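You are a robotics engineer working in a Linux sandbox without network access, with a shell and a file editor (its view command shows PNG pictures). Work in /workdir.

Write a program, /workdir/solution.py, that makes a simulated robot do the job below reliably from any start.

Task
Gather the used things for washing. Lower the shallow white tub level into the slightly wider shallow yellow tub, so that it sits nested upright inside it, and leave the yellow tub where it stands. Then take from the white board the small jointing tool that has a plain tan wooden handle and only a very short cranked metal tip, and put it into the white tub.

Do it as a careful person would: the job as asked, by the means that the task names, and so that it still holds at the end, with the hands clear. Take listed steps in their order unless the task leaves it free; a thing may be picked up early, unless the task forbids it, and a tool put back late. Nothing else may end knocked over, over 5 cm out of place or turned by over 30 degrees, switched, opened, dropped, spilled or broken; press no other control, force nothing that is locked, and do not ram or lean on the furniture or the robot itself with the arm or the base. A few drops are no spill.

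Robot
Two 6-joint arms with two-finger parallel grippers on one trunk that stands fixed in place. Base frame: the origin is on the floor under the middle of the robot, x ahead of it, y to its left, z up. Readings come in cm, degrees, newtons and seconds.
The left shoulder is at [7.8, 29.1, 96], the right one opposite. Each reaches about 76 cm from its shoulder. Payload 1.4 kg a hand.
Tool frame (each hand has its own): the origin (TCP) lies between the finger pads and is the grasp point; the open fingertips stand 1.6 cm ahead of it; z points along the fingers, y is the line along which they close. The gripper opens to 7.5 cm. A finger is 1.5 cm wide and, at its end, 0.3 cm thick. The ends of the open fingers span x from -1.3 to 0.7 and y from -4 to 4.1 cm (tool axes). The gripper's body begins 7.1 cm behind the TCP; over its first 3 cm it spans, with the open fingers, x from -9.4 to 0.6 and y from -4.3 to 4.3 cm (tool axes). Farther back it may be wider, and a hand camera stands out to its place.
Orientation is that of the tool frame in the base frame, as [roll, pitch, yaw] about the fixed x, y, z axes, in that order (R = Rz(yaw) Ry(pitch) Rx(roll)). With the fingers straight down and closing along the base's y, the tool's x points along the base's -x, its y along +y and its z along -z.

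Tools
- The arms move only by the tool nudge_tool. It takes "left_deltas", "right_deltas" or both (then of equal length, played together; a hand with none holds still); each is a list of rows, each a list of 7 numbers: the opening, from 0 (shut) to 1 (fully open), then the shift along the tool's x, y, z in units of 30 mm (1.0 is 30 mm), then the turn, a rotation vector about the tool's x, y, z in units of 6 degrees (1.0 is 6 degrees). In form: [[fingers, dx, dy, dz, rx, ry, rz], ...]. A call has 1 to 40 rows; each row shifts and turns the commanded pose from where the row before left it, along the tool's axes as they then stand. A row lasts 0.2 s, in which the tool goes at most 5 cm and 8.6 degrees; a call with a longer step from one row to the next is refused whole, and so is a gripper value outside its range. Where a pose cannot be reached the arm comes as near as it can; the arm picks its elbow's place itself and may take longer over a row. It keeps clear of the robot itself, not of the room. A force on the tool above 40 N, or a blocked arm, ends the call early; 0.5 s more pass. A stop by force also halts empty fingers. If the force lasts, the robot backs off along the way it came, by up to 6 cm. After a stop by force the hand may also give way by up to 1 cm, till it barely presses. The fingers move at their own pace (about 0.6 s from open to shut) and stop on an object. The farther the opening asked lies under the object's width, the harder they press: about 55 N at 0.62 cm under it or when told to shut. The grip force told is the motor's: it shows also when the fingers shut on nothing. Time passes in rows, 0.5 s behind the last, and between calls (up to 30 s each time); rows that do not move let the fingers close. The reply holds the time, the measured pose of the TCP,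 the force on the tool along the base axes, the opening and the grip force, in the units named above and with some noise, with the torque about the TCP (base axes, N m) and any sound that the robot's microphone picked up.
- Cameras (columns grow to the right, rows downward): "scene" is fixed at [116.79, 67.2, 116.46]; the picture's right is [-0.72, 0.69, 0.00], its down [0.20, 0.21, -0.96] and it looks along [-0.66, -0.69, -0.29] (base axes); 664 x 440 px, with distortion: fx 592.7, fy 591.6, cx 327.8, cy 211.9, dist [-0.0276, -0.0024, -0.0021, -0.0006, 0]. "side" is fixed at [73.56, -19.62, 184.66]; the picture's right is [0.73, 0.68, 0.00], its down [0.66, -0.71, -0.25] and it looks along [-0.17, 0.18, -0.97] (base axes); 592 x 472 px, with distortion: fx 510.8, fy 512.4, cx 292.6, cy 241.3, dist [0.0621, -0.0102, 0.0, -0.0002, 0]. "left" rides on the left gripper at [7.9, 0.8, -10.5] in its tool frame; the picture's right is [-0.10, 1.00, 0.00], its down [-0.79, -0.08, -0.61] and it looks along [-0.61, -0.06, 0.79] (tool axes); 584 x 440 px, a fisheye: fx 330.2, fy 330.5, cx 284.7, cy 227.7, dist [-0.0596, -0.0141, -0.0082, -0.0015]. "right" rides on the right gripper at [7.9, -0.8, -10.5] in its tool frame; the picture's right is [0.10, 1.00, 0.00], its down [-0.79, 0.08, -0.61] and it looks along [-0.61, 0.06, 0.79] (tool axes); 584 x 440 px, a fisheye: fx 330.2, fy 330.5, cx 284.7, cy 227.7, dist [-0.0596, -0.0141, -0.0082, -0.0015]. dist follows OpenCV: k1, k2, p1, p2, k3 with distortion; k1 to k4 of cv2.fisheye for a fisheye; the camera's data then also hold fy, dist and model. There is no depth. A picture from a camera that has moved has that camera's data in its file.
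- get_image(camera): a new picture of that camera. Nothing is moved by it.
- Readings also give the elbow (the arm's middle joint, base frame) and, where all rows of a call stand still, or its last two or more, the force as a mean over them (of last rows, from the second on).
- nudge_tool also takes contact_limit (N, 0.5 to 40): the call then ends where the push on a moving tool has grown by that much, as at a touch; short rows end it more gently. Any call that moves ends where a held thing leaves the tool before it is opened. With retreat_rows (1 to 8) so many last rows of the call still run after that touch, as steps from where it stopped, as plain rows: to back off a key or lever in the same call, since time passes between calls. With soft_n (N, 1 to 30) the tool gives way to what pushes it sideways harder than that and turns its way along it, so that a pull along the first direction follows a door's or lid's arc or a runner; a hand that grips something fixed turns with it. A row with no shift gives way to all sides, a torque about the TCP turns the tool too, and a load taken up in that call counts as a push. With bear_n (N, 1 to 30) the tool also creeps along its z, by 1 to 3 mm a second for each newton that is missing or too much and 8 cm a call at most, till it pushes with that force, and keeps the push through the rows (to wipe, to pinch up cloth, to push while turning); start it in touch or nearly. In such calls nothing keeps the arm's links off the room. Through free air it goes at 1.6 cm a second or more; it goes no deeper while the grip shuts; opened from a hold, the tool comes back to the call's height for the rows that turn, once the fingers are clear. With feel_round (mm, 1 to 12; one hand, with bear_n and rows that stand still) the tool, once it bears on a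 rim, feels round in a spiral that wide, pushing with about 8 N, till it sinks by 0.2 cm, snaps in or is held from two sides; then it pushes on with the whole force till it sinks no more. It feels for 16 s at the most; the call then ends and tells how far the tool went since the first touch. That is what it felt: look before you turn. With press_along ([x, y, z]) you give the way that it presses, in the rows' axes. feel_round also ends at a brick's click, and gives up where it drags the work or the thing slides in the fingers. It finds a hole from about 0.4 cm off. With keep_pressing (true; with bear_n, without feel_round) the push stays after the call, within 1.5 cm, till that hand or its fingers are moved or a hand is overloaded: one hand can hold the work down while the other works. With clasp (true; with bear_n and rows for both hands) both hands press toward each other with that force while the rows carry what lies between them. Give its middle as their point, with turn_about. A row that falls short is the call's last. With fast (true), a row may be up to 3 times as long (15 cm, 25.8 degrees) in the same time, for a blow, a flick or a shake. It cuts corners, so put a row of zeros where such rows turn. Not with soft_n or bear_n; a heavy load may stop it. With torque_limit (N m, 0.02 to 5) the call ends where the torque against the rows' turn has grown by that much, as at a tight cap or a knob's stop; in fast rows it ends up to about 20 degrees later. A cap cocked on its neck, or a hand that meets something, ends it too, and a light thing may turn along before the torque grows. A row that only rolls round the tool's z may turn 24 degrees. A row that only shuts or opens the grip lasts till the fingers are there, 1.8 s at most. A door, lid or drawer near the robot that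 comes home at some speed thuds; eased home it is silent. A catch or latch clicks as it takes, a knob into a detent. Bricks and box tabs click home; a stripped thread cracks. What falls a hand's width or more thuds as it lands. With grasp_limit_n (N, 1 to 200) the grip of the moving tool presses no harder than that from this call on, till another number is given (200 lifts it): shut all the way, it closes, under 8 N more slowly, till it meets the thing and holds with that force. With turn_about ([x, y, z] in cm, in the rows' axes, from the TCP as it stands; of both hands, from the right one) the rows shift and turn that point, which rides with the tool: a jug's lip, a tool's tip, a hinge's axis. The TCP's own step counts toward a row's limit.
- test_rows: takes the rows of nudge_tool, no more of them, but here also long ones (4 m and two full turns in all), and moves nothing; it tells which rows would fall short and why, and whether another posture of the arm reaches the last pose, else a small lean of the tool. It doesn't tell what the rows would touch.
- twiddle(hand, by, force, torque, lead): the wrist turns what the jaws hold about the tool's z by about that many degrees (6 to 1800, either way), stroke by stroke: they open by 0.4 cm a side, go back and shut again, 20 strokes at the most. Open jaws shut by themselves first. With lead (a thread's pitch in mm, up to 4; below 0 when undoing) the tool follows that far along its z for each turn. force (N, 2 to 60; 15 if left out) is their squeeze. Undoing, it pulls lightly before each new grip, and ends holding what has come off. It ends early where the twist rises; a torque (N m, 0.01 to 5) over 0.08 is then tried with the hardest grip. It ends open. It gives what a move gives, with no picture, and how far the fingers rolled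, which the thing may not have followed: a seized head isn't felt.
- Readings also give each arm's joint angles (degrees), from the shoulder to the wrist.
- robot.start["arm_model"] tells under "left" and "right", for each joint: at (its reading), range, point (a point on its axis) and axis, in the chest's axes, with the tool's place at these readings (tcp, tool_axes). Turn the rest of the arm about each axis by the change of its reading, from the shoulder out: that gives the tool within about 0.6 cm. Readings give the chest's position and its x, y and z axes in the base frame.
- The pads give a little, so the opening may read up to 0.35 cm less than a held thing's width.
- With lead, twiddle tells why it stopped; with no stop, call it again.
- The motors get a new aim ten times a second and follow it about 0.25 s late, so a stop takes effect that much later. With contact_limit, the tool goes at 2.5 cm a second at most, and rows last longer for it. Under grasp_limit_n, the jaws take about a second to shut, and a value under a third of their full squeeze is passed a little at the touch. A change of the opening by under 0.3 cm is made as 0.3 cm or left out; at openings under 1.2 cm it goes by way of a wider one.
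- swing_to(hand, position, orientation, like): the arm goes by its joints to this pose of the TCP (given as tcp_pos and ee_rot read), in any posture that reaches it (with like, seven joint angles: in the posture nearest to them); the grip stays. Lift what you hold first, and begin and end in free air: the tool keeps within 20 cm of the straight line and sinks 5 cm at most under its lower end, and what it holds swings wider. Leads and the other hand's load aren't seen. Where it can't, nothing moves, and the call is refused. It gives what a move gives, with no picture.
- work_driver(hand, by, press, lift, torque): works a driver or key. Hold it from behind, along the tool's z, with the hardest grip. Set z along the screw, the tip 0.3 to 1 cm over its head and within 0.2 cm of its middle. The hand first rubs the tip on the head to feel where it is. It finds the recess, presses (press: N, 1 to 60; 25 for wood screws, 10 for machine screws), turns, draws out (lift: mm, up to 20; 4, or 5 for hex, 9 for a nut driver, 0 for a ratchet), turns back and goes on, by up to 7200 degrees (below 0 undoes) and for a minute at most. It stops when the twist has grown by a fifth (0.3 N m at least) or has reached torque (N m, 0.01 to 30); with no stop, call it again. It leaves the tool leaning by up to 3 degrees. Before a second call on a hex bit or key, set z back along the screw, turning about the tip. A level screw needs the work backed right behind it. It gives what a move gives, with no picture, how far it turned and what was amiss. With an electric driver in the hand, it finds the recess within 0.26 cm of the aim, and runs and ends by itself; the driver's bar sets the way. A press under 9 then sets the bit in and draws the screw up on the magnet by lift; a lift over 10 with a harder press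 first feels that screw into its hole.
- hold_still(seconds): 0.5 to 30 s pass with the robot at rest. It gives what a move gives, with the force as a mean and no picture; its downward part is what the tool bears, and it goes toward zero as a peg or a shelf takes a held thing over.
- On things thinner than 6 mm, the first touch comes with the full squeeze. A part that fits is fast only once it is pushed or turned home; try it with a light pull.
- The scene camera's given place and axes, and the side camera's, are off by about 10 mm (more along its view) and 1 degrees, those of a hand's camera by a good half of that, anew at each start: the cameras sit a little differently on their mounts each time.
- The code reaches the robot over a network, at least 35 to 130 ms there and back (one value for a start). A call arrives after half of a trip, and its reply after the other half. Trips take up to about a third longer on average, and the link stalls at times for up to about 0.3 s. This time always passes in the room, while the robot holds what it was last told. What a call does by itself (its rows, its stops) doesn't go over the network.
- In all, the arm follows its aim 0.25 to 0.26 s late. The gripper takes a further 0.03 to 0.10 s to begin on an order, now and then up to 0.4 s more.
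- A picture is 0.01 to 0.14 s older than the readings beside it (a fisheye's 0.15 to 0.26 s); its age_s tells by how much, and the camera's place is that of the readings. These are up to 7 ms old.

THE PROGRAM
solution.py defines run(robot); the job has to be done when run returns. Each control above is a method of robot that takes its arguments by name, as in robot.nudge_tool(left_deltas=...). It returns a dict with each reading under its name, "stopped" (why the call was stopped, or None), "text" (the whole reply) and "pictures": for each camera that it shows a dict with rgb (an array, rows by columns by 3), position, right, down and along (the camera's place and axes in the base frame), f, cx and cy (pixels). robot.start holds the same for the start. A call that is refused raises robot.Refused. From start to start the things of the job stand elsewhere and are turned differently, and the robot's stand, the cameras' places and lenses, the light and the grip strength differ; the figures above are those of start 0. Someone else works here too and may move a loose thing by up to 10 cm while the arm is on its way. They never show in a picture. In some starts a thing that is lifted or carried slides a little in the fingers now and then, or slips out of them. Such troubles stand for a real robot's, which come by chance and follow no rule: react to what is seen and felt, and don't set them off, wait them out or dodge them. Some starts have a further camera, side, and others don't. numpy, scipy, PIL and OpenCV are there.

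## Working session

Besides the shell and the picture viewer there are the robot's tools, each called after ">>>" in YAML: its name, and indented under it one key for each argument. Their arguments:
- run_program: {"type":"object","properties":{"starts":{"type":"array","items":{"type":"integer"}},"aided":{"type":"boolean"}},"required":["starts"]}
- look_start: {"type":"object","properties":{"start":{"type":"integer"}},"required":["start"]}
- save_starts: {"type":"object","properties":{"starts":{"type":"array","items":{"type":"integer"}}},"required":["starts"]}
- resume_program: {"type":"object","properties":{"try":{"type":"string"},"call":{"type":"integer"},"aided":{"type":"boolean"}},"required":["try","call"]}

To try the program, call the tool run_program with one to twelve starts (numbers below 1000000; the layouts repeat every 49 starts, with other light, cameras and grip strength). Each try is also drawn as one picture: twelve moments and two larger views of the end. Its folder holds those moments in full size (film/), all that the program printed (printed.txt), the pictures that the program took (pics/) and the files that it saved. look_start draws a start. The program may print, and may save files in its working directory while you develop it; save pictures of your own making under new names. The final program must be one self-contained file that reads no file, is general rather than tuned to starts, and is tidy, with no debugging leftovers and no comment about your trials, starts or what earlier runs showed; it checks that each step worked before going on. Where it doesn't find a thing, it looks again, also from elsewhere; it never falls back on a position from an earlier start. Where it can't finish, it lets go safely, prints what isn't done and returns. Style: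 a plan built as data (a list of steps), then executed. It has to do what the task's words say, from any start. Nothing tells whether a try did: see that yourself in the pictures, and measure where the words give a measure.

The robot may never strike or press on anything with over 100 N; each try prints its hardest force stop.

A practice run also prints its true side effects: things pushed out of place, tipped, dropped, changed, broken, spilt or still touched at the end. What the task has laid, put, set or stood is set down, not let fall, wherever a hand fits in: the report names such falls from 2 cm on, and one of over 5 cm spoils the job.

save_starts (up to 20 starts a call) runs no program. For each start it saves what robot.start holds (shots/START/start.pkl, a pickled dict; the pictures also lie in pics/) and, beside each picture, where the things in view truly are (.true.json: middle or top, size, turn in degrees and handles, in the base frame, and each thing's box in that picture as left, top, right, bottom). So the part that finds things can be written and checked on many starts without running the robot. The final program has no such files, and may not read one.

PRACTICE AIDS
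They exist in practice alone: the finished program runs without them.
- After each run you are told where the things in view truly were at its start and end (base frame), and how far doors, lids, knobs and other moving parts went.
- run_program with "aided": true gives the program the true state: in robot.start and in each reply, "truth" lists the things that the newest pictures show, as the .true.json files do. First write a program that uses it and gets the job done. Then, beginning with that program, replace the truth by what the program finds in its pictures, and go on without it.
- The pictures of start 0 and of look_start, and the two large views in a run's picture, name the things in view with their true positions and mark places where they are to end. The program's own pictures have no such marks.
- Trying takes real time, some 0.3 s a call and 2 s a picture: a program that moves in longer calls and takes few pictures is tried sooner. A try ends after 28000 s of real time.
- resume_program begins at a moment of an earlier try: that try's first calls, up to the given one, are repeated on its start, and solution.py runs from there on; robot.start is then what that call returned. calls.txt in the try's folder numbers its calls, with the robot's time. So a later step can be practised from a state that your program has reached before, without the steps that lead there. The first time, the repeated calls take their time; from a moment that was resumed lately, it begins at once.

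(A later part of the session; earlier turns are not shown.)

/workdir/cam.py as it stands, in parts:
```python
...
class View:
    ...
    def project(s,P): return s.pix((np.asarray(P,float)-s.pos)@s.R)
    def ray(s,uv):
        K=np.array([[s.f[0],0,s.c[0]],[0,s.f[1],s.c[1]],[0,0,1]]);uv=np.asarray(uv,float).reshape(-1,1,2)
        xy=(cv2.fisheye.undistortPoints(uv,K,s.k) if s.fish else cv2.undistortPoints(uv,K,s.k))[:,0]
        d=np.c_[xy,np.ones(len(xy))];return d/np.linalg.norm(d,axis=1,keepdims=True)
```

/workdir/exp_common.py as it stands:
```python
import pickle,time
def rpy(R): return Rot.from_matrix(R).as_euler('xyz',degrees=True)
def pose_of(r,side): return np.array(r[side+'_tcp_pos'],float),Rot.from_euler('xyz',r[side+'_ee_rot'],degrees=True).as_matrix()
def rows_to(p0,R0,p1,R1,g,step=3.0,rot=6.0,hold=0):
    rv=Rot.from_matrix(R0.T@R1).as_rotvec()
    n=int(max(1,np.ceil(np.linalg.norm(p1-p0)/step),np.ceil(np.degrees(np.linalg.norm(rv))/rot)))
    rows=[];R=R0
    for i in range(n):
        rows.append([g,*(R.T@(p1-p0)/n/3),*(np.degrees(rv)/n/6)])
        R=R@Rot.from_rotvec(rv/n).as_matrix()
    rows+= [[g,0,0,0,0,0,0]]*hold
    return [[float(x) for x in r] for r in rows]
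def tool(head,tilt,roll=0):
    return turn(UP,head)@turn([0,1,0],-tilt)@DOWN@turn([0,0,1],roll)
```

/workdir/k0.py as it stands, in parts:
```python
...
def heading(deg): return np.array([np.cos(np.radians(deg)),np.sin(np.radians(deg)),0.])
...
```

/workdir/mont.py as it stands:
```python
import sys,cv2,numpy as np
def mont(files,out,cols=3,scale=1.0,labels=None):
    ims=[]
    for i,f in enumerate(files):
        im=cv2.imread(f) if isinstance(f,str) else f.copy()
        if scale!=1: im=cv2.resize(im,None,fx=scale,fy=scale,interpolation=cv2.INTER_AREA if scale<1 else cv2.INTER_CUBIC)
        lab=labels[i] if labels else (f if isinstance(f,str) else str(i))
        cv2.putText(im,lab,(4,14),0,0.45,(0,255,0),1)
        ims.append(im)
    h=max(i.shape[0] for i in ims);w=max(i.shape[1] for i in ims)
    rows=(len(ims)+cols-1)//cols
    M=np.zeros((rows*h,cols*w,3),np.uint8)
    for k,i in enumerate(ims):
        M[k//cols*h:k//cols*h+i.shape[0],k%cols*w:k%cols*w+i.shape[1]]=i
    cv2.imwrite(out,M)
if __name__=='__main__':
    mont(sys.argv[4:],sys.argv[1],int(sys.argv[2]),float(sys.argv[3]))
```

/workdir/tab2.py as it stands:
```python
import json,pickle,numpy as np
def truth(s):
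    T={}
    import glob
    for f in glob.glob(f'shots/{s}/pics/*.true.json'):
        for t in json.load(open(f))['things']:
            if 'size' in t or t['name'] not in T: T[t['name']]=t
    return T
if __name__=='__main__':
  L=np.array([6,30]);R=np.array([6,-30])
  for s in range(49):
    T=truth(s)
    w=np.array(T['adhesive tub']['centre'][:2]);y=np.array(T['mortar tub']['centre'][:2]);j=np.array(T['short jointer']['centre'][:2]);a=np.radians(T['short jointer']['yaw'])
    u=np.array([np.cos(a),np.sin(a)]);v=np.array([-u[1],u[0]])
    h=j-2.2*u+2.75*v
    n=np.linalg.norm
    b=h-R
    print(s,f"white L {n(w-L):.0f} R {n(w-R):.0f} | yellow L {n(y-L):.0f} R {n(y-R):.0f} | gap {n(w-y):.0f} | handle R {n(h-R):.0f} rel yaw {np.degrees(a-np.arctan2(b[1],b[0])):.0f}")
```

```bash
cd /workdir; cat > z.py <<'E'
from tubfit0 import *
from tab2 import truth
def rect(v,c,yaw,z,res=.04,W=(-10,10),H=(-6,6)):
    u=heading(yaw);w=heading(yaw+90)
    X,Y=np.meshgrid(np.arange(*W,res),-np.arange(*H,res))
    P=np.array([c[0],c[1],z])+X[...,None]*u+Y[...,None]*w
    o=cv2.remap(v.rgb[...,::-1].copy(),v.project(P).astype(np.float32),None,cv2.INTER_CUBIC)
    for x in range(W[0],W[1]):
        for y in range(H[0],H[1]):
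            cv2.circle(o,(int((x-W[0])/res),int((-y-H[0])/res)),2 if x==0 or y==0 else 1,(0,0,255),-1)
    return o
ims=[];L=[]
for s in(6,42,9):
    d=pickle.load(open(f'shots/{s}/start.pkl','rb'));t=truth(s)['short jointer'];v=View(d['pictures']['side'])
    ims.append(rect(v,t['centre'],t['yaw'],79.2));L.append(str((v.pos-t['centre']).round()))
for s,i in((4,10),(12,10),(4,6),(4,11),(4,13),(12,8)):
    side,r,im=pickle.load(open(f'runs/005_start{s}/log.pkl','rb'))[i];v=View(im['pictures'][side]);t=truth(s)['short jointer']
    ims.append(rect(v,t['centre'],t['yaw'],79.2));L.append(str((v.pos-t['centre']).round()))
mont(ims,'my/a.png',3,1,L)
E
python3 z.py
```

```text
(no output)
```

View /workdir/my/a.png

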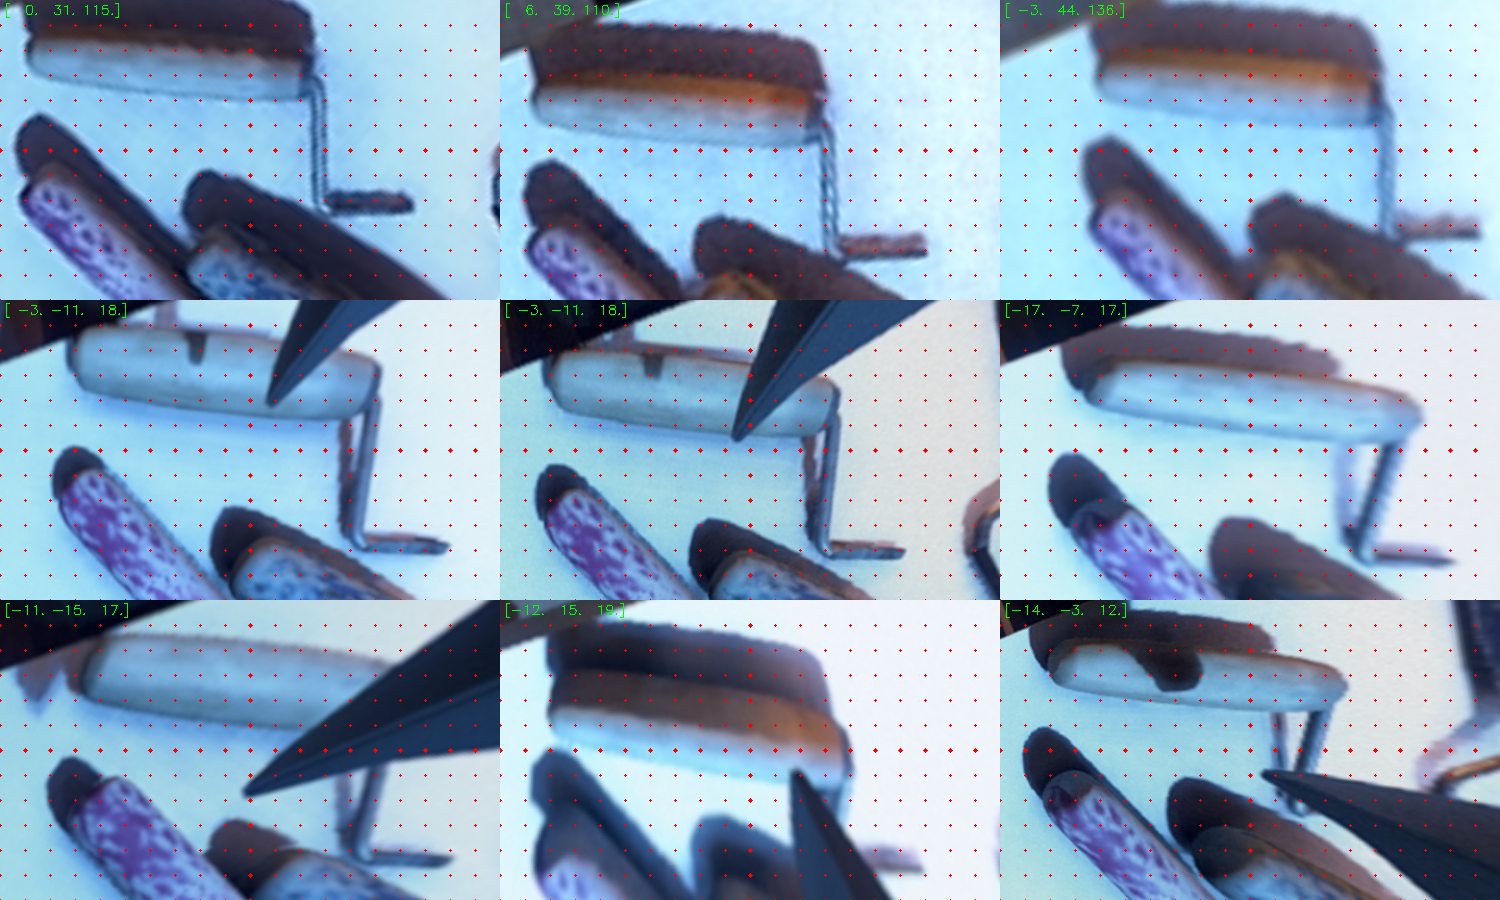

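```bash
cd /workdir; cat > z.py <<'E'
from tubfit0 import *
log=pickle.load(open('runs/005_start4/log.pkl','rb'))
ims=[]
for i in(2,4):
    side,r,im=log[i];v=View(im['pictures'][side]);print(r['right_width'])
    x0,y0=(60,190) if i==2 else (130,190)
    o=cv2.resize((255*(v.rgb[y0:410,x0:x0+(420 if i==2 else 280),::-1]/255.)**.6).astype(np.uint8),None,fx=2.6,fy=2.6,interpolation=cv2.INTER_CUBIC)
    for x in range(0,584,20):
        for y in range(0,440,20):
            p=(int((x-x0+.5)*2.6),int((y-y0+.5)*2.6))
            cv2.circle(o,p,2 if x%100==0 or y%100==0 else 1,(0,0,255),-1)
    ims.append(o)
cv2.imwrite('my/a.png',np.hstack(ims))
E
python3 z.py
```

```text
7.5
2.49
```

View /workdir/my/a.png

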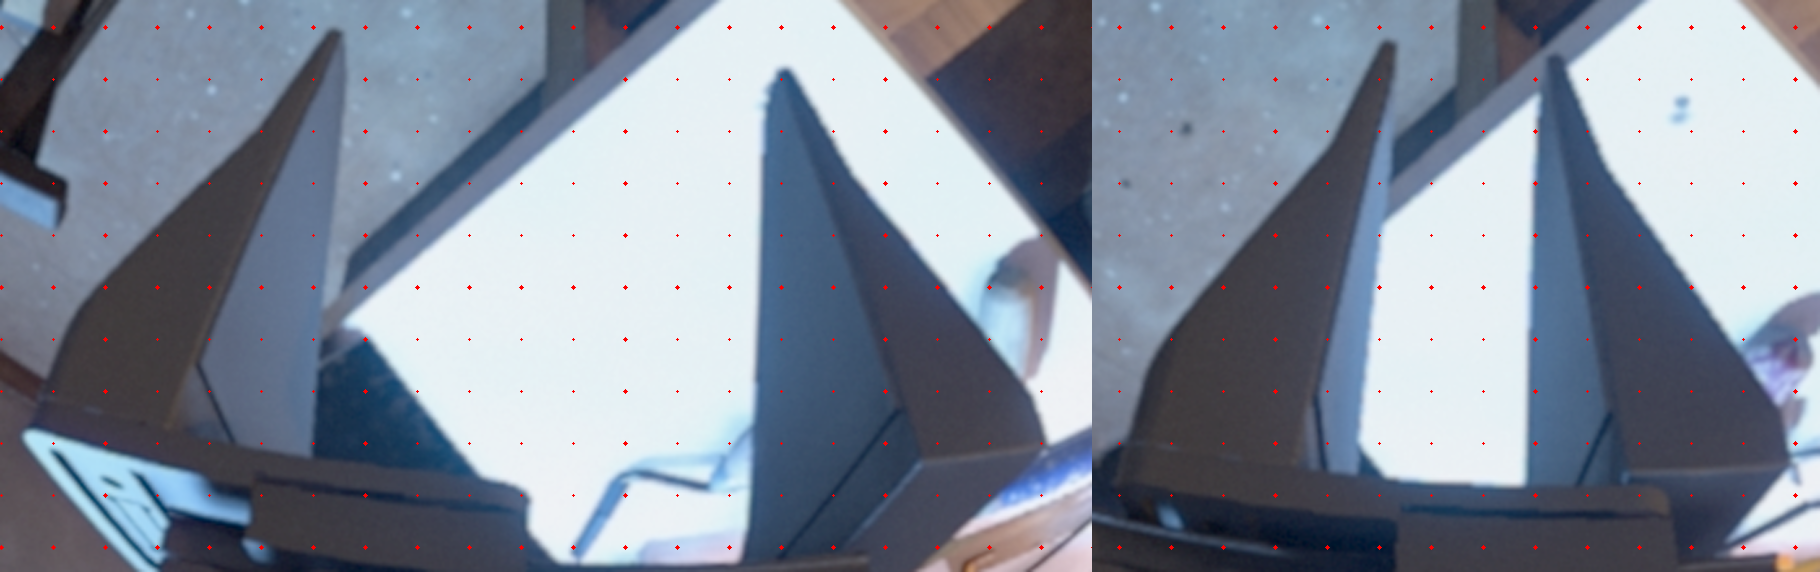

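```bash
cd /workdir; cat > fing0.py <<'E'
from tubfit0 import *
log=pickle.load(open('runs/005_start4/log.pkl','rb'))
side,r,im=log[2];v=View(im['pictures'][side]);p,R=pose_of(r,side)
v.pos=R.T@(v.pos-p);v.R=R.T@v.R
a=np.array([[(341,33),(779,71)],[(329,31),(789,69)],[(253,135),(852,170)],[(78,305),(1018,370)],[(38,403),(1043,447)],[(165,423),(919,462)],[(345,75),(766,110)]])/2.6-.5+[60,190]
b=(np.array([[(1395,43),(1549,57)],[(1384,42),(1559,56)],[(1333,148),(1606,162)],[(1160,345),(1772,400)],[(1128,447),(1790,465)],[(1302,458),(1622,470)]])-[1092,0])/2.6-.5+[130,190]
def res(x):
    P=x[6:].reshape(-1,3);o=[];Q=Rot.from_rotvec(x[3:6]).as_matrix()
    for w,d in((7.5,a),(2.49,b)):
        for k,s in enumerate((-1,1)):
            pts=(P[:len(d)]+[0,w/2,0])*[1,s,1]
            o.append((v.project((pts-v.pos-x[:3])@Q+v.pos)-d[:,k]).ravel())
    return np.r_[np.concatenate(o),(P[0,2]-1.6)*30,P[0,1]*10,P[6,1]*10,x[:3]*1,x[3:6]*100]
x0=np.r_[np.zeros(6),np.array([[.5,0,1.6],[.5,.3,1.6],[.5,.5,-1],[.5,1,-4],[.5,1,-5],[.5,0,-5],[-.5,0,1.6]]).ravel()]
o=least_squares(res,x0);print(o.x[:3].round(2),np.degrees(o.x[3:6]).round(2));print(o.x[6:].reshape(-1,3).round(2));print(o.fun.round(1))
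# inner silhouette on the plane of the pad
Q=Rot.from_rotvec(o.x[3:6]).as_matrix();eye=v.pos+o.x[:3]
for X,Y,s in[(766,110,1),(763,200,1),(759,300,1),(756,400,1),(752,480,1),(747,560,1),(345,75,-1),(338,170,-1),(327,270,-1),(319,350,-1),(312,455,-1)]:
    d=Q@v.R@v.ray(np.array([X,Y])/2.6-.5+[60,190])[0]
    out=[]
    for g in(0,.1,.2):
        t=(s*(3.75+g)-eye[1])/d[1];out.append((eye+t*d).round(2))
    print(*out)
E
python3 fing0.py
```

```text
[-0.    0.21  0.3 ] [-0.62  0.01 -0.18]
[[-0.22  0.05  1.6 ]
 [-0.18  0.23  1.6 ]
 [-0.13  0.72 -1.16]
 [-0.26  2.4  -4.86]
 [-0.36  2.49 -6.12]
 [-0.06  0.44 -6.16]
 [-1.07 -0.    1.55]]
[-0.4  0.5  0.1  0.5  1.5 -1.5 -2.2  4.1  0.6 -2.3  2.9 -0.3 -0.1  0.6
  0.  -1.   0.2 -0.5  1.   1.6  0.1  0.9  0.7  1.9  1.6 -0.5  0.  -0.6
 -0.1  0.6 -0.1  0.1 -0.4 -1.  -1.5  1.3 -0.2 -2.6  0.1 -0.2 -0.6 -0.2
 -0.1 -0.1 -0.3  1.1 -2.7 -6.5 -0.8  3.3  1.2  1.2 -0.   0.5 -0.  -0.
  0.2  0.3 -1.1  0.  -0.3]
[-1.09  3.75  1.53] [-1.3   3.85  1.8 ] [-1.51  3.95  2.08]
[-2.18  3.75  0.33] [-2.41  3.85  0.58] [-2.65  3.95  0.82]
[-3.31  3.75 -1.03] [-3.57  3.85 -0.82] [-3.83  3.95 -0.6 ]
[-4.3   3.75 -2.52] [-4.59  3.85 -2.34] [-4.87  3.95 -2.16]
[-5.11  3.75 -3.72] [-5.42  3.85 -3.57] [-5.72  3.95 -3.42]
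[-5.93  3.75 -5.  ] [-6.26  3.85 -4.88] [-6.58  3.95 -4.75]
[-1.05 -3.75  1.57] [-1.33 -3.85  1.94] [-1.61 -3.95  2.31]
[-2.32 -3.75  0.49] [-2.64 -3.85  0.82] [-2.96 -3.95  1.16]
[-3.29 -3.75 -1.01] [-3.64 -3.85 -0.72] [-3.99 -3.95 -0.43]
[-3.98 -3.75 -2.24] [-4.35 -3.85 -1.99] [-4.72 -3.95 -1.73]
[-4.93 -3.75 -3.81] [-5.34 -3.85 -3.61] [-5.74 -3.95 -3.41]
```

```bash
mkdir -p /workdir/src; cd /workdir; cat > src/10_geometry.py <<'E'
# ---------------------------------------------------------------- geometry (cm, degrees)

X, Y, Z = np.eye(3)
FINGERS_DOWN = np.diag([-1.0, 1.0, -1.0])


def norm(v):
    return float(np.linalg.norm(v))


def unit(v):
    v = np.asarray(v, float)
    return v / (np.linalg.norm(v, axis=-1, keepdims=True) + 1e-12)


def spin(rotvec):
    """Rotation matrices for rotation vectors in degrees."""
    return Rotation.from_rotvec(np.asarray(rotvec, float), degrees=True).as_matrix()


def rotvec_of(R):
    return Rotation.from_matrix(R).as_rotvec(degrees=True)


def bearing(v):
    return float(np.degrees(np.arctan2(v[1], v[0])))


def toward(degrees):
    a = np.radians(degrees)
    return np.stack([np.cos(a), np.sin(a), np.zeros_like(a)], -1)


def angle_between(a, b):
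    return float(np.degrees(np.arccos(np.clip(unit(a) @ unit(b), -1, 1))))


def aligning(a, b):
    """The least rotation that takes direction a to direction b."""
    return spin(unit(np.cross(a, b)) * angle_between(a, b))


class Pose:
    """A place p and axes R; calling it maps points of its own frame outward."""

    def __init__(self, p=(0, 0, 0), R=np.eye(3)):
        self.p, self.R = np.array(p, float), np.array(R, float)

    def __call__(self, points):
        return np.asarray(points, float) @ self.R.T + self.p

    def __matmul__(self, other):
        return Pose(self(other.p), self.R @ other.R)

    def inverse(self):
        return Pose(-self.R.T @ self.p, self.R.T)

    def shifted(self, by):
        return Pose(self.p + by, self.R)

    def raised(self, by):
        return self.shifted(Z * by)

    def blend(self, other, t):
        return Pose(self.p + t * (other.p - self.p), self.R @ spin(t * rotvec_of(self.R.T @ other.R)))

    def gap(self, other):
        """Distance and angle to another pose."""
        return norm(other.p - self.p), norm(rotvec_of(self.R.T @ other.R))


E
cat > src/20_shapes.py <<'E'
# ---------------------------------------------------------------- shapes of the things

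TABLE_Z = 76.2          # height of the bench top; every close look measures the things anew
BOARD_Z = 77.8


def along_line(points, count):
    """Evenly spaced points of a polyline, with its directions there."""
    points = np.asarray(points, float)
    run = np.r_[0, np.cumsum(np.linalg.norm(np.diff(points, axis=0), axis=1))]
    at = (np.arange(count) + 0.5) / count * run[-1]
    piece = np.searchsorted(run, at) - 1
    direction = unit(np.diff(points, axis=0))[piece]
    return points[piece] + direction * (at - run[piece])[:, None], direction


def rod_edges(centres, directions, radius, eye):
    """Both outlines of a round rod as seen from the eye."""
    side = unit(np.cross(directions, eye - centres)) * radius
    return np.vstack([centres + side, centres - side]), np.vstack([directions, directions])


class Tub:
    """A cone with a bead round its rim. Its frame lies at the rim's top, z up."""
    BEAD = 0.27
    RING = toward(np.arange(0, 360, 6.0))
    ROUND = np.cross(Z, RING)

    def __init__(self, name, rim, foot, height):
        self.name, self.rim, self.foot, self.height = name, rim, foot, height
        self.wall = rim + 0.07
        self.slope = (self.wall - foot) / height

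    def outline(self, eye):
        parts = [rod_edges(self.RING * self.rim - Z * self.BEAD, self.ROUND, self.BEAD, eye)]
        level = self.wall + self.slope * eye[2]
        facing = self.RING @ eye > level
        parts.append(((self.RING * self.foot - Z * self.height)[facing], self.ROUND[facing]))
        if abs(level) < 0.95 * norm(eye[:2]):
            for side in (-1, 1):
                out = toward(bearing(eye) + side * np.degrees(np.arccos(level / norm(eye[:2]))))
                parts.append(along_line([out * self.wall - Z * 1.5, out * self.foot - Z * self.height], 8))
        return [np.vstack(part) for part in zip(*parts)]

    def hull(self):
        return np.vstack([self.RING * (self.rim + self.BEAD), self.RING * self.foot - Z * self.height])


class Jointer:
    """A turned handle along x from its butt, and a crank to one side (1 left, -1 right)."""
    name = "jointer"
    STATIONS = np.array([0.0, 0.5, 2.0, 4.5, 7.0, 9.5, 11.3])
    RADII = np.array([0.75, 1.0, 1.2, 1.3, 1.3, 1.2, 0.95])
    CRANK = np.array([[11.7, 0.0, 0.0], [12.2, 5.3, -1.0], [15.6, 5.0, -1.0]])
    WIRE = 0.22

    def __init__(self, side):
        self.side = side
        self.crank = self.CRANK * [1, side, 1]

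    def outline(self, eye):
        s = np.linspace(0.7, 10.9, 18)
        r = np.interp(s, self.STATIONS, self.RADII)
        taper = np.gradient(r, s)
        across = norm(eye[1:])
        facing = np.arctan2(eye[2], eye[1])
        spread = np.arccos(np.clip((r + taper * (eye[0] - s)) / across, -0.95, 0.95))
        parts = []
        for a in (facing - spread, facing + spread):
            edge = np.c_[s, r * np.cos(a), r * np.sin(a)]
            parts.append((edge, unit(np.gradient(edge, axis=0))))
        for end, outward in ((0, -1), (-1, 1)):
            seen = outward * (eye[0] - self.STATIONS[end]) > 0
            a = facing + np.pi * seen + np.linspace(-1.0, 1.0, 5)
            parts.append((np.c_[np.full(5, self.STATIONS[end]), self.RADII[end] * np.c_[np.cos(a), np.sin(a)]],
                          np.c_[np.zeros(5), -np.sin(a), np.cos(a)]))
        elbow, corner, tip = self.crank
        parts.append(rod_edges(*along_line([0.75 * elbow + 0.25 * corner, corner], 8), self.WIRE, eye))
        parts.append(rod_edges(*along_line([corner, tip], 6), self.WIRE, eye))
        return [np.vstack(part) for part in zip(*parts)]


class Fingers:
    """Both fingers at a given opening, in the tool frame."""
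    BACK = np.array([[0.47, 0.23, 1.6], [0.5, 0.72, -1.16], [0.4, 2.4, -4.86], [0.3, 2.49, -6.1]])
    CREASE = np.array([[0.43, 0.05, 1.6], [0.59, 0.44, -6.16]])
    FRONT = np.array([[-0.42, 0.0, 1.55], [-1.8, 0.08, 0.6], [-3.0, 0.13, -0.7], [-5.3, 0.3, -3.3]])

    def __init__(self, opening):
        self.opening = opening

    def both(self, points):
        return [(np.asarray(points) + Y * self.opening / 2) * [1, side, 1] for side in (-1, 1)]

    def outline(self, eye):
        lines = ((self.BACK, 24), (self.CREASE, 10), (self.FRONT, 18), ([self.CREASE[0], self.BACK[0]], 2))
        parts = [along_line(line, count) for points, count in lines for line in self.both(points)]
        return [np.vstack(part) for part in zip(*parts)]


WHITE = Tub("white tub", rim=6.4, foot=5.56, height=6.42)
YELLOW = Tub("yellow tub", rim=7.08, foot=5.92, height=6.92)
JOINTERS = (Jointer(-1), Jointer(1))


E
cat > src/30_view.py <<'E'
# ---------------------------------------------------------------- pictures

class View:
    """One picture with its camera, and the thin edges in it with their directions."""

    def __init__(self, picture, camera=None):
        self.rgb = picture["rgb"]
        self.camera = camera or self.camera_of(picture)
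        self.focal = np.array([picture["f"], picture.get("fy", picture["f"])], float)
        self.centre = np.array([picture["cx"], picture["cy"]], float)
        self.lens = np.array(picture.get("dist", np.zeros(5)), float)
        self.fisheye = picture.get("model") == "fisheye"
        self.shade = cv2.GaussianBlur((self.rgb / 255.0).astype(np.float32) ** 0.6, (0, 0), 0.8)
        self.edges = self._thin_edges()
        self.clear = np.zeros(self.rgb.shape[:2], np.uint8)
        self.clear[3:-3, 3:-3] = 1
        if self.fisheye:
            rows, cols = np.indices(self.clear.shape)
            self.clear[np.hypot(cols - self.centre[0], rows - self.centre[1]) > 0.93 * self.focal[0]] = 0
        self._blurred = {}

    @staticmethod
    def camera_of(picture):
        u, _, vt = np.linalg.svd(np.array([picture[k] for k in ("right", "down", "along")], float).T)
        return Pose(picture["position"], u @ vt)

    def _thin_edges(self):
        """Per pixel: the edge's strength (0 to 1) times the cosine and sine of twice its normal's angle."""
        gx, gy = cv2.Sobel(self.shade, -1, 1, 0) / 8, cv2.Sobel(self.shade, -1, 0, 1) / 8
        a, b = (gx * gx - gy * gy).mean(2), (2 * gx * gy).mean(2)
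        power = np.hypot(a, b) + 1e-12
        normal = np.arctan2(b, a) / 2
        rows, cols = np.indices(power.shape, np.float32)
        dx, dy = np.cos(normal), np.sin(normal)
        crest = np.maximum(cv2.remap(power, cols + dx, rows + dy, cv2.INTER_LINEAR),
                           cv2.remap(power, cols - dx, rows - dy, cv2.INTER_LINEAR)) <= power
        return np.dstack([a, b]) * (crest / (power + 0.011 ** 2))[..., None]

    def project(self, points):
        x, y, z = np.moveaxis((points - self.camera.p) @ self.camera.R, -1, 0)
        k = self.lens
        if self.fisheye:
            r = np.hypot(x, y) + 1e-9
            t = np.minimum(np.arctan2(r, z), 1.25)
            t2 = t * t
            gain = t * (1 + t2 * (k[0] + t2 * (k[1] + t2 * (k[2] + t2 * k[3])))) / r
            return np.stack([x * gain, y * gain], -1) * self.focal + self.centre
        z = np.maximum(z, 1e-3)
        x, y = np.clip(x / z, -1.2, 1.2), np.clip(y / z, -1.2, 1.2)
        r2 = x * x + y * y
        gain = 1 + r2 * (k[0] + r2 * (k[1] + r2 * k[4]))
        return np.stack([x * gain + 2 * k[2] * x * y + k[3] * (r2 + 2 * x * x),
                         y * gain + k[2] * (r2 + 2 * y * y) + 2 * k[3] * x * y], -1) * self.focal + self.centre

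    def pixels_per_cm(self, point):
        return self.focal[0] / norm(point - self.camera.p)

    @staticmethod
    def sample(image, pixels):
        flat = pixels.reshape(-1, 2).astype(np.float32)
        grid = np.resize(flat, (len(flat) // 1024 + 1, 1024, 2))
        values = cv2.remap(image, grid, None, cv2.INTER_LINEAR).reshape(grid.size // 2, -1)[:len(flat)]
        return values.reshape(pixels.shape[:-1] + image.shape[2:])

    def shows(self, points):
        return self.sample(self.clear, self.project(points)) > 0

    def cover(self, points, margin=3):
        """Mark what a convex thing hides."""
        hull = cv2.convexHull(self.project(points).round().astype(np.int32))
        cv2.fillConvexPoly(self.clear, hull, 0)
        cv2.polylines(self.clear, [hull], True, 0, 2 * margin)
        self._blurred = {}

    def trace(self, points, directions):
        """Pixels of outline points, and the outline's unit normals there."""
        pixels = self.project(points)
        return pixels, unit(self.project(points + 0.05 * directions) - pixels)[..., ::-1] * [1, -1]

    def support(self, points, directions, blur):
        """For each outline point, how well an edge of its direction lies within the blur (up to 1)."""
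        blur = max(1.2, round(2 * blur) / 2)
        if blur not in self._blurred:
            self._blurred[blur] = cv2.GaussianBlur(self.edges * self.clear[..., None], (0, 0), blur) * 2.5 * blur
        pixels, n = self.trace(points, directions)
        found = self.sample(self._blurred[blur], pixels)
        return np.minimum(found[..., 0] * (n[..., 0] ** 2 - n[..., 1] ** 2)
                          + found[..., 1] * 2 * n[..., 0] * n[..., 1], 1.0)

    def nearest_edges(self, pixels, normals):
        """The strongest step in colour close along each normal, and whether there is one."""
        offsets = np.arange(-2.5, 2.6, 0.25)
        ahead, behind = (self.sample(self.shade, pixels[:, None] + (offsets + d)[:, None] * normals[:, None])
                         for d in (0.6, -0.6))
        step = np.linalg.norm(ahead - behind, axis=-1)
        best = step.argmax(1)
        found = (best > 0) & (best < len(offsets) - 1) & (step.max(1) > 0.02)
        return pixels + offsets[best, None] * normals, found & (self.sample(self.clear, pixels) > 0)


@dataclass
class Sighting:
    """Where a shape lies, what share of its outline is in view, and how well that part fits."""
    shape: object
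    pose: Pose
    score: float = 0.0
    seen: float = 0.0


def fit(view, shape, guess, shift, turn, pivot=(0, 0, 0)):
    """Fit a shape's outline to the edges. shift and turn say how far off the guess may be along its axes."""
    spread = np.r_[np.broadcast_to(shift, 3), np.broadcast_to(turn, 3)] + 1e-3
    pivot = np.array(pivot, float)
    rng = np.random.default_rng(0)

    def pose_at(x):
        R = spin(x[3:])
        return guess @ Pose(pivot + x[:3] - R @ pivot, R)

    def outline_at(x):
        return shape.outline(pose_at(x).inverse()(view.camera.p))

    x, cover = np.zeros(6), np.diag(spread ** 2)
    widest = np.clip(0.3 * spread[:3].max() * view.pixels_per_cm(guess(pivot)), 1.5, 7.0)
    for blur, count in zip(np.geomspace(widest, 1.2, 8), (1500, 600, 400, 300, 250, 250, 200, 200)):
        points, directions = outline_at(x)
        tries = np.vstack([x, rng.multivariate_normal(x, cover, count)])
        turned = (guess.R @ spin(tries[:, 3:])).transpose(0, 2, 1)
        places = guess(pivot + tries[:, :3])[:, None] + (points - pivot) @ turned
        merit = view.support(places, directions @ turned, blur).mean(1) - 0.002 * ((tries / spread) ** 2).sum(1)
        best = tries[np.argsort(-merit)[:25]]
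        x, cover = best.mean(0), 1.5 * np.cov(best.T) + np.diag((0.02 * spread) ** 2)
    for _ in range(3):
        points, directions = outline_at(x)
        pixels, normals = view.trace(pose_at(x)(points), directions @ pose_at(x).R.T)
        edges, found = view.nearest_edges(pixels, normals)

        def misses(x):
            return np.r_[((view.project(pose_at(x)(points)) - edges) * normals).sum(1)[found], 0.5 * x / spread]

        x = least_squares(misses, x, loss="soft_l1", f_scale=0.4, x_scale=spread, max_nfev=12).x
    pose = pose_at(x)
    shown = view.shows(pose(points))
    score = view.support(pose(points), directions @ pose.R.T, 1.2)[shown].sum() / max(shown.sum(), 10)
    return Sighting(shape, pose, float(score), float(shown.mean()))


E
cat > src/00_head.py <<'E'
from dataclasses import dataclass

import cv2
import numpy as np
from scipy.optimize import least_squares
from scipy.spatial.transform import Rotation

E
cat > lib.py <<'E'
import glob,pickle,json,sys,time
for _f in sorted(glob.glob('/workdir/src/*.py')): exec(compile(open(_f).read(),_f,'exec'))
from mont import mont
from tab2 import truth
def tcp_of(r,side): return Pose(r[side+'_tcp_pos'],Rotation.from_euler('xyz',r[side+'_ee_rot'],degrees=True).as_matrix())
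def start(s): return pickle.load(open(f'/workdir/shots/{s}/start.pkl','rb'))
def draw(v,sights,crop=False,z=1,g=.75,size=None):
    o=(255*(v.rgb[...,::-1]/255.)**g).astype(np.uint8)
    U=[v.project(s.pose(s.shape.outline(s.pose.inverse()(v.camera.p))[0])) for s in sights if s is not None]
    x0=y0=0
    if crop and U:
        A=np.vstack(U);x0,y0=np.clip(A.min(0)-15,0,[o.shape[1]-20,o.shape[0]-20]).astype(int);x1,y1=np.maximum(A.max(0)+15,[x0+20,y0+20]).astype(int);o=o[y0:y1,x0:x1]
    if size: z=size/max(o.shape[:2])
    o=cv2.resize(o,None,fx=z,fy=z,interpolation=cv2.INTER_CUBIC)
    for k,u in enumerate(U):
        for p in (u-[x0,y0]+.5)*z-.5: cv2.circle(o,tuple(p.round().astype(int).tolist()),1,[(0,0,255),(0,255,0),(255,0,255),(0,255,255)][k%4],-1)
    return o
E
cat > z.py <<'E'
from lib import *
out=[];ims=[]
for s in range(60):
    d=start(s)
    for side in('left','right'):
        v=View(d['pictures'][side]);T=tcp_of(d,side)
        f=fit(v,Fingers(d[side+'_width']),T,.6,.4)
        e=T.inverse()@f.pose
        out.append([*e.p,*rotvec_of(e.R),f.score]);ims.append(draw(v,[f],True,size=400))
out=np.array(out);print(np.median(out,0).round(2),out.mean(0).round(2),out.std(0).round(2));print(np.sort(out[:,6]).round(2)[::6])
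o=np.argsort(out[:,6])
mont([ims[i] for i in list(o[:8])+list(o[-4:])],'my/a.png',4,1,[str(out[i].round(1)) for i in list(o[:8])+list(o[-4:])])
E
time python3 z.py
```

```text
[ 0.09 -0.04 -0.09  0.04  0.12 -0.26  0.62] [ 0.09 -0.07 -0.07  0.02  0.14 -0.16  0.61] [0.47 0.42 0.58 0.45 0.42 0.68 0.05]
[0.5  0.53 0.54 0.56 0.57 0.58 0.59 0.59 0.6  0.61 0.62 0.63 0.63 0.64
 0.65 0.66 0.66 0.67 0.67 0.69]
real	0m36.293s
user	0m34.466s
sys	0m2.402s
```

View /workdir/my/a.png

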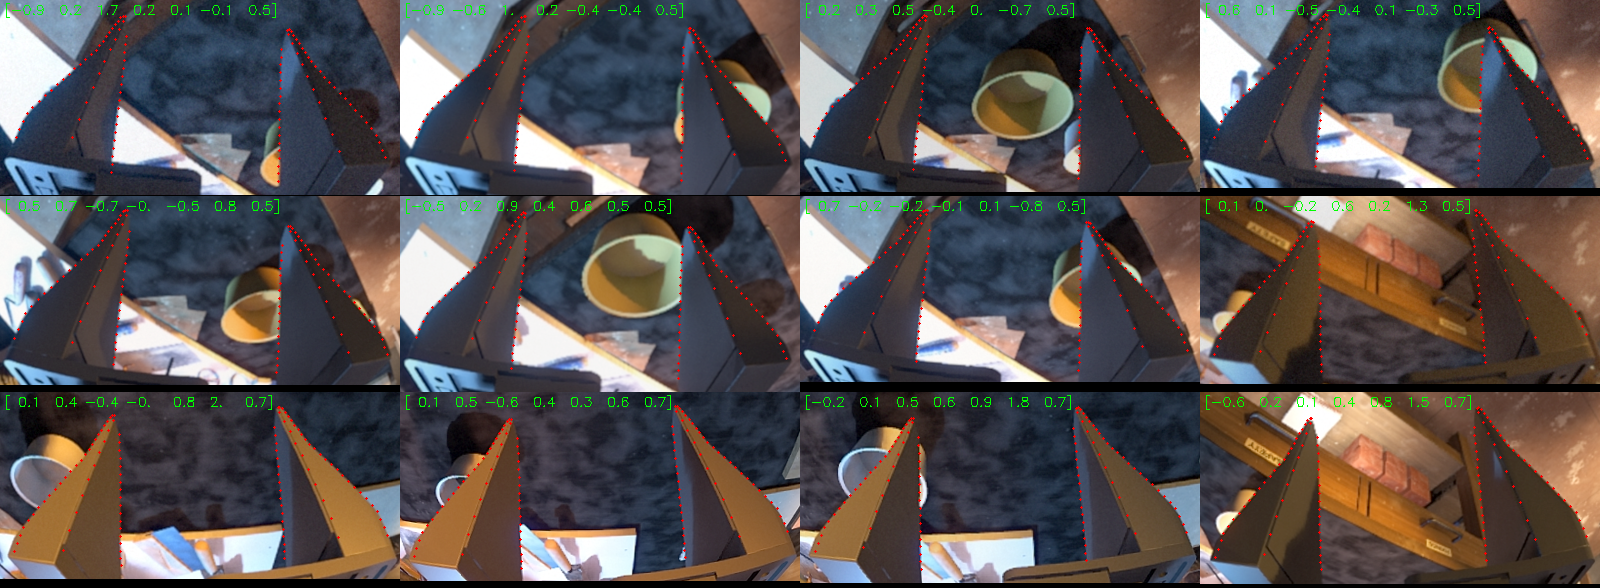

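```bash
cd /workdir; cat > refine.py <<'E'
from lib import *
from scipy.sparse import lil_matrix
def refine(items,get,put,prior,rounds=3,shift=.25,turn=1.5,pivot=(0,0,0),tsd=5.):
    """items: [view, shape, pose]"""
    x00=get().copy()
    for rep in range(rounds):
        data=[];sc=[]
        for it in items:
            v,sh,pose=it;f=fit(v,sh,pose,shift,turn,pivot);it[2]=pose=f.pose;sc.append(f.score)
            eye=pose.inverse()(v.camera.p);P,D=sh.outline(eye);px,n=v.trace(pose(P),D@pose.R.T);e,ok=v.nearest_edges(px,n)
            data.append((v,sh,pose,eye,e,n,ok,len(P)))
        x0=get();m=len(x0)
        # Gauss-Newton with the poses eliminated
        def res(d,dx):
            v,sh,pose,eye,e,n,ok,N=d;P=sh.outline(eye)[0]
            if len(P)!=N: return np.zeros(ok.sum())
            return ((v.project((pose@Pose(dx[:3],spin(dx[3:])))(P))-e)*n).sum(1)[ok]
        r0=[res(d,np.zeros(6)) for d in data]
        Js=[[] for d in data]
        for k in range(m):
            x=x0.copy();x[k]+=.003;put(x)
            for i,d in enumerate(data):
                r=res(d,np.zeros(6));Js[i].append((r-r0[i])/.003 if r.any() else 0*r)
        put(x0)
        H=np.diag(1/np.array(prior)**2);g=H@(x0-x00)
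        for i,d in enumerate(data):
            w=1/np.sqrt(1+(r0[i]/.8)**2)/.8
            A=np.array(Js[i]).T*w[:,None];B=np.array([(res(d,np.eye(6)[k]*.003)-r0[i])/.003 for k in range(6)]).T*w[:,None];r=r0[i]*w
            M=np.linalg.inv(B.T@B+np.diag([1/9]*3+[1/tsd**2]*3));AB=A.T@B
            H+=A.T@A-AB@M@AB.T;g+=A.T@r-AB@M@B.T@r
        put(x0-np.linalg.solve(H,g))
        print('score %.3f med %.2f'%(np.mean(sc),np.median(abs(np.concatenate(r0)))),get().round(2).tolist() if rep==rounds-1 else '')
    return items
def logs(runs):
    for run in runs:
        for i,(side,r,im) in enumerate(pickle.load(open(f'runs/{run}/log.pkl','rb'))):
            if r is not None: yield run,i,side,r,im
RUNS=['005_start4','005_start9','005_start12']
E
cat > z.py <<'E'
from refine import *
items=[]
for s in range(0,24,2):
    d=start(s);side='left' if s%4 else 'right'
    v=View(d['pictures'][side]);sh=Fingers(d[side+'_width']);items.append([v,sh,fit(v,sh,tcp_of(d,side),.6,.4).pose])
tags=[]
for run,i,side,r,im in logs(RUNS):
    if i in(2,3,4,5,7,11,13,20,22):
        v=View(im['pictures'][side]);sh=Fingers(r[side+'_width']);T=tcp_of(r,side);items.append([v,sh,fit(v,sh,T,.6,.4).pose]);tags.append((run,i,side,T,r[side+'_width']))
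Fingers.BACK=np.array([[0.47, 0.23, 1.6], [0.5, 0.72, -1.16],[.45,1.55,-3], [0.4, 2.4, -4.86], [0.3, 2.49, -6.1]])
def get(): return np.r_[Fingers.BACK.ravel(),Fingers.CREASE.ravel(),Fingers.FRONT.ravel()]
def put(x): Fingers.BACK=x[:15].reshape(-1,3);Fingers.CREASE=x[15:21].reshape(-1,3);Fingers.FRONT=x[21:].reshape(-1,3)
pr=np.tile([.1,.1,.05],11);pr[[0,2,15,16,17]]=.003
refine(items,get,put,pr,4,.1,.3,tsd=.6)
for (run,i,side,T,w),it in zip(tags,items[12:]):
    f=fit(it[0],it[1],T,.6,.5);e=T.inverse()@f.pose;print(run,i,side,w,e.p.round(2),rotvec_of(e.R).round(1),round(f.score,2))
E
time python3 z.py
```

```text
score 0.634 med 0.25 
score 0.655 med 0.25 
score 0.669 med 0.25 
score 0.679 med 0.25 [0.47, 0.34, 1.6, 0.47, 0.84, -1.14, 0.41, 1.67, -2.98, 0.4, 2.53, -5.01, 0.18, 2.69, -6.09, 0.43, 0.04, 1.6, 0.7, 0.4, -6.16, -0.48, 0.06, 1.57, -1.63, 0.07, 0.52, -2.81, 0.16, -0.74, -5.18, 0.31, -3.33]
005_start4 2 right 7.5 [-0.86 -0.33 -0.  ] [0.3 0.2 0.3] 0.81
005_start4 3 right 5.01 [-0.94 -0.34  0.11] [0.2 0.3 0.3] 0.8
005_start4 4 right 2.49 [-1.04 -0.38  0.26] [0.3 0.6 0.4] 0.8
005_start4 5 right 0.0 [-1.47 -0.35  0.24] [-0.2 -0.4 -3.3] 0.48
005_start4 7 right 7.5 [-0.84 -0.37 -0.02] [ 0.   0.2 -0.1] 0.67
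005_start4 11 right 7.5 [-0.83 -0.31  0.05] [1.  0.1 0.9] 0.7
005_start4 13 right 7.5 [-0.91 -0.36  0.04] [0.3 0.1 0.5] 0.66
005_start4 20 left 7.5 [-0.42  0.11  0.15] [ 0.2 -0.7  0.8] 0.76
005_start4 22 left 7.5 [-0.44  0.1   0.17] [-0.  -0.   0.4] 0.67
005_start9 2 right 7.5 [-0.43 -0.2   0.74] [ 0.9 -0.1  0. ] 0.8
005_start9 3 right 5.01 [-0.57 -0.2   0.87] [ 0.7  0.  -0.4] 0.82
005_start9 4 right 2.5 [-0.68 -0.17  1.1 ] [ 0.8  0.2 -0.3] 0.78
005_start9 5 right 0.0 [-1.32 -0.12  1.37] [ 0.8 -1.3 -0.1] 0.41
005_start9 7 right 7.47 [-0.46 -0.19  0.71] [ 1.   0.1 -0.1] 0.69
005_start9 11 right 7.47 [-0.44 -0.2   0.72] [ 1.2 -0.1  0.3] 0.74
005_start9 13 right 7.47 [-0.51 -0.21  0.77] [ 1.  -0.  -0.1] 0.7
005_start9 20 left 7.5 [-0.15 -0.43  0.38] [-0.1 -0.1 -0.2] 0.73
005_start9 22 left 7.5 [-0.15 -0.38  0.35] [-0.1 -0.1  0.1] 0.61
005_start12 2 right 7.49 [0.12 0.37 0.51] [ 0.4 -0.2  0.6] 0.79
005_start12 3 right 5.02 [-0.01  0.36  0.7 ] [ 0.1 -0.1  0.1] 0.77
005_start12 4 right 2.51 [-0.13  0.39  0.9 ] [0.1 0.4 0.2] 0.75
005_start12 5 right 0.0 [-0.35  0.44  0.64] [ 0.  -0.8 -2. ] 0.42
005_start12 7 right 7.49 [0.1  0.36 0.58] [-0.1 -0.2 -0.1] 0.67
005_start12 11 right 7.49 [0.03 0.39 0.57] [ 0.9 -0.4  0.8] 0.76
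005_start12 13 right 7.49 [0.08 0.32 0.58] [ 0.5 -0.4  0.6] 0.72
005_start12 20 left 7.49 [-1.02 -0.95  0.68] [1.1 0.2 1. ] 0.7
005_start12 22 left 7.49 [-0.99 -0.98  0.61] [0.8 0.3 0.3] 0.69
real	0m54.806s
user	0m46.606s
sys	0m9.001s
```

```bash
cd /workdir; cat > z.py <<'E'
from refine import *
Fingers.BACK=np.array([0.47, 0.34, 1.6, 0.47, 0.84, -1.14, 0.41, 1.67, -2.98, 0.4, 2.53, -5.01, 0.18, 2.69, -6.09]).reshape(-1,3)
Fingers.CREASE=np.array([0.43, 0.04, 1.6, 0.7, 0.4, -6.16]).reshape(-1,3)
Fingers.FRONT=np.array([-0.48, 0.06, 1.57, -1.63, 0.07, 0.52, -2.81, 0.16, -0.74, -5.18, 0.31, -3.33]).reshape(-1,3)
data=[];G={}
for run,i,side,r,im in logs(RUNS):
    if i in(2,3,4,7,11,13,20,22):
        v=View(im['pictures'][side]);sh=Fingers(r[side+'_width']);T=tcp_of(r,side);f=fit(v,sh,T,.6,.4);pose=f.pose
        P,D=sh.outline(None);px,n=v.trace(pose(P),D@pose.R.T);e,ok=v.nearest_edges(px,n)
        g=G.setdefault((run,side),len(G));data.append((v,sh,T,e,n,ok,g))
def get(): return np.r_[Fingers.BACK.ravel(),Fingers.CREASE.ravel(),Fingers.FRONT.ravel()]
def put(x): Fingers.BACK=x[:15].reshape(-1,3);Fingers.CREASE=x[15:21].reshape(-1,3);Fingers.FRONT=x[21:].reshape(-1,3)
x0=get();pr=np.tile([.2,.2,.2],11);pr[[15,17]]=.002
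def res(x):
    put(x[:33]);o=[]
    for v,sh,T,e,n,ok,g in data:
        d=x[33+6*g:39+6*g];o.append(((v.project((T@Pose(d[:3],spin(d[3:])))(sh.outline(None)[0]))-e)*n).sum(1)[ok])
    return np.r_[np.concatenate(o),(x[:33]-x0)/pr*.5,x[33:]*.5]
o=least_squares(res,np.r_[x0,np.zeros(6*len(G))],loss='soft_l1',f_scale=.4,max_nfev=40)
print(np.median(abs(o.fun)));print(o.x[:33].reshape(-1,3).round(2).tolist());print(o.x[33:].reshape(-1,6).round(2))
put(o.x[:33])
out=[]
for s in range(60):
    d=start(s)
    for side in('left','right'):
        v=View(d['pictures'][side]);T=tcp_of(d,side)
        f=fit(v,Fingers(d[side+'_width']),T,.6,.4)
        e=T.inverse()@f.pose
        out.append([*e.p,*rotvec_of(e.R),f.score])
out=np.array(out);print(np.median(out,0).round(2),out.mean(0).round(2),out.std(0).round(2),out[:,6].min())
E
time python3 z.py
```

```text
0.3832819956195135
[[0.5, 0.28, 1.63], [0.51, 0.77, -1.16], [0.48, 1.59, -3.06], [0.54, 2.36, -5.07], [0.21, 2.55, -5.77], [0.43, -0.03, 1.6], [0.6, 0.26, -3.6], [-0.37, 0.02, 1.75], [-1.69, 0.0, 0.29], [-2.79, 0.1, -0.8], [-4.94, 0.22, -3.22]]
[[-0.76 -0.37 -0.16  0.15  0.05  0.  ]
 [-0.33  0.11 -0.03  0.04 -0.47  0.56]
 [-0.36 -0.2   0.53  0.96 -0.11  0.07]
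 [-0.06 -0.39  0.16 -0.06 -0.17 -0.1 ]
 [ 0.17  0.34  0.36  0.2  -0.21  0.39]
 [-0.89 -0.94  0.44  0.93  0.16  0.55]]
[ 0.03 -0.02 -0.08  0.31  0.03  0.38  0.66] [ 0.03 -0.04 -0.07  0.32  0.06  0.4   0.66] [0.47 0.41 0.57 0.37 0.31 0.36 0.05] 0.5409399067348415
real	1m22.294s
user	1m18.380s
sys	0m8.409s
```

```bash
cd /workdir; python3 - <<'E'
import re
s=open('src/20_shapes.py').read()
a=s.index('    BACK = np');b=s.index('    def __init__(self, opening)')
s=s[:a]+'''    BACK = np.array([[0.5, 0.28, 1.63], [0.51, 0.77, -1.16], [0.48, 1.59, -3.06], [0.54, 2.36, -5.07], [0.2, 2.55, -5.8]])
    CREASE = np.array([[0.43, -0.03, 1.6], [0.67, 0.37, -5.6]])
    FRONT = np.array([[-0.37, 0.02, 1.75], [-1.69, 0.0, 0.29], [-2.79, 0.1, -0.8], [-4.94, 0.22, -3.22]])
    BODY = np.array([[x, y, z] for x in (-9.4, 0.6) for y in np.linspace(-6.5, 6.5, 7) for z in (-5.8, -10.0)])

'''+s[b:]
s=s.replace('''        parts = [along_line(line, count) for points, count in lines for line in self.both(points)]
        return [np.vstack(part) for part in zip(*parts)]
''','''        parts = [along_line(line, count) for points, count in lines for line in self.both(points)]
        return [np.vstack(part) for part in zip(*parts)]

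    def hulls(self):
        tip = np.vstack([self.BACK[:2], self.CREASE[:1], self.FRONT[:3]])
        root = np.vstack([self.BACK[1:], self.CREASE[1:], self.FRONT[2:], [[-7.5, 0.3, -6.0]]])
        return self.both(tip) + self.both(root) + [self.BODY]
''')
open('src/20_shapes.py','w').write(s)
E
cat >> lib.py <<'E'
_M={}
def mount(s,side):
    if (s,side) not in _M:
        d=start(s);v=View(d['pictures'][side]);T=tcp_of(d,side)
        _M[s,side]=fit(v,Fingers(d[side+'_width']),T,.6,.4).pose.inverse()@v.camera
    return _M[s,side]
def handview(s,side,r,pic):
    T=tcp_of(r,side);v=View(pic,T@mount(s,side))
    for h in Fingers(r[side+'_width']).hulls(): v.cover(T(h))
    return v
def true_pose(t):
    if t['name']=='short jointer':
        R=spin(Z*t['yaw']);return Pose(np.array(t['centre'])+R@[-7.8,3.2,0],spin(Z*(t['yaw']-4.5)))
    return Pose([*t['centre'][:2],t['foot_top_z'][1]])
E
cat > z.py <<'E'
from refine import *
J=JOINTERS[0];items=[];L=[]
for run,i,side,r,im in logs(RUNS):
    s=int(run.split('start')[1])
    if side=='right' and i in (1,6,7,8,9,10,11,12,13):
        v=handview(s,side,r,im['pictures'][side]);g=true_pose(truth(s)['short jointer'])
        if np.linalg.norm(tcp_of(r,side).p-g.p)>18: continue
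        f=fit(v,J,g,.9,2.5,(7,0,0));items.append([v,J,f.pose]);e=g.inverse()@f.pose
        L.append(f'{s} {i} {f.score:.2f} {e([7,0,0]).round(1)} {rotvec_of(e.R).round()}')
print(len(items))
pickle.dump([(it[0].rgb,it[2].p,it[2].R) for it in items],open('my/j.pkl','wb'))
mont([draw(v,[Sighting(sh,p)],True,size=300) for v,sh,p in items],'my/a.png',6,1,L)
E
time python3 z.py
```

```text
25
real	0m8.241s
user	0m5.908s
sys	0m2.698s
```

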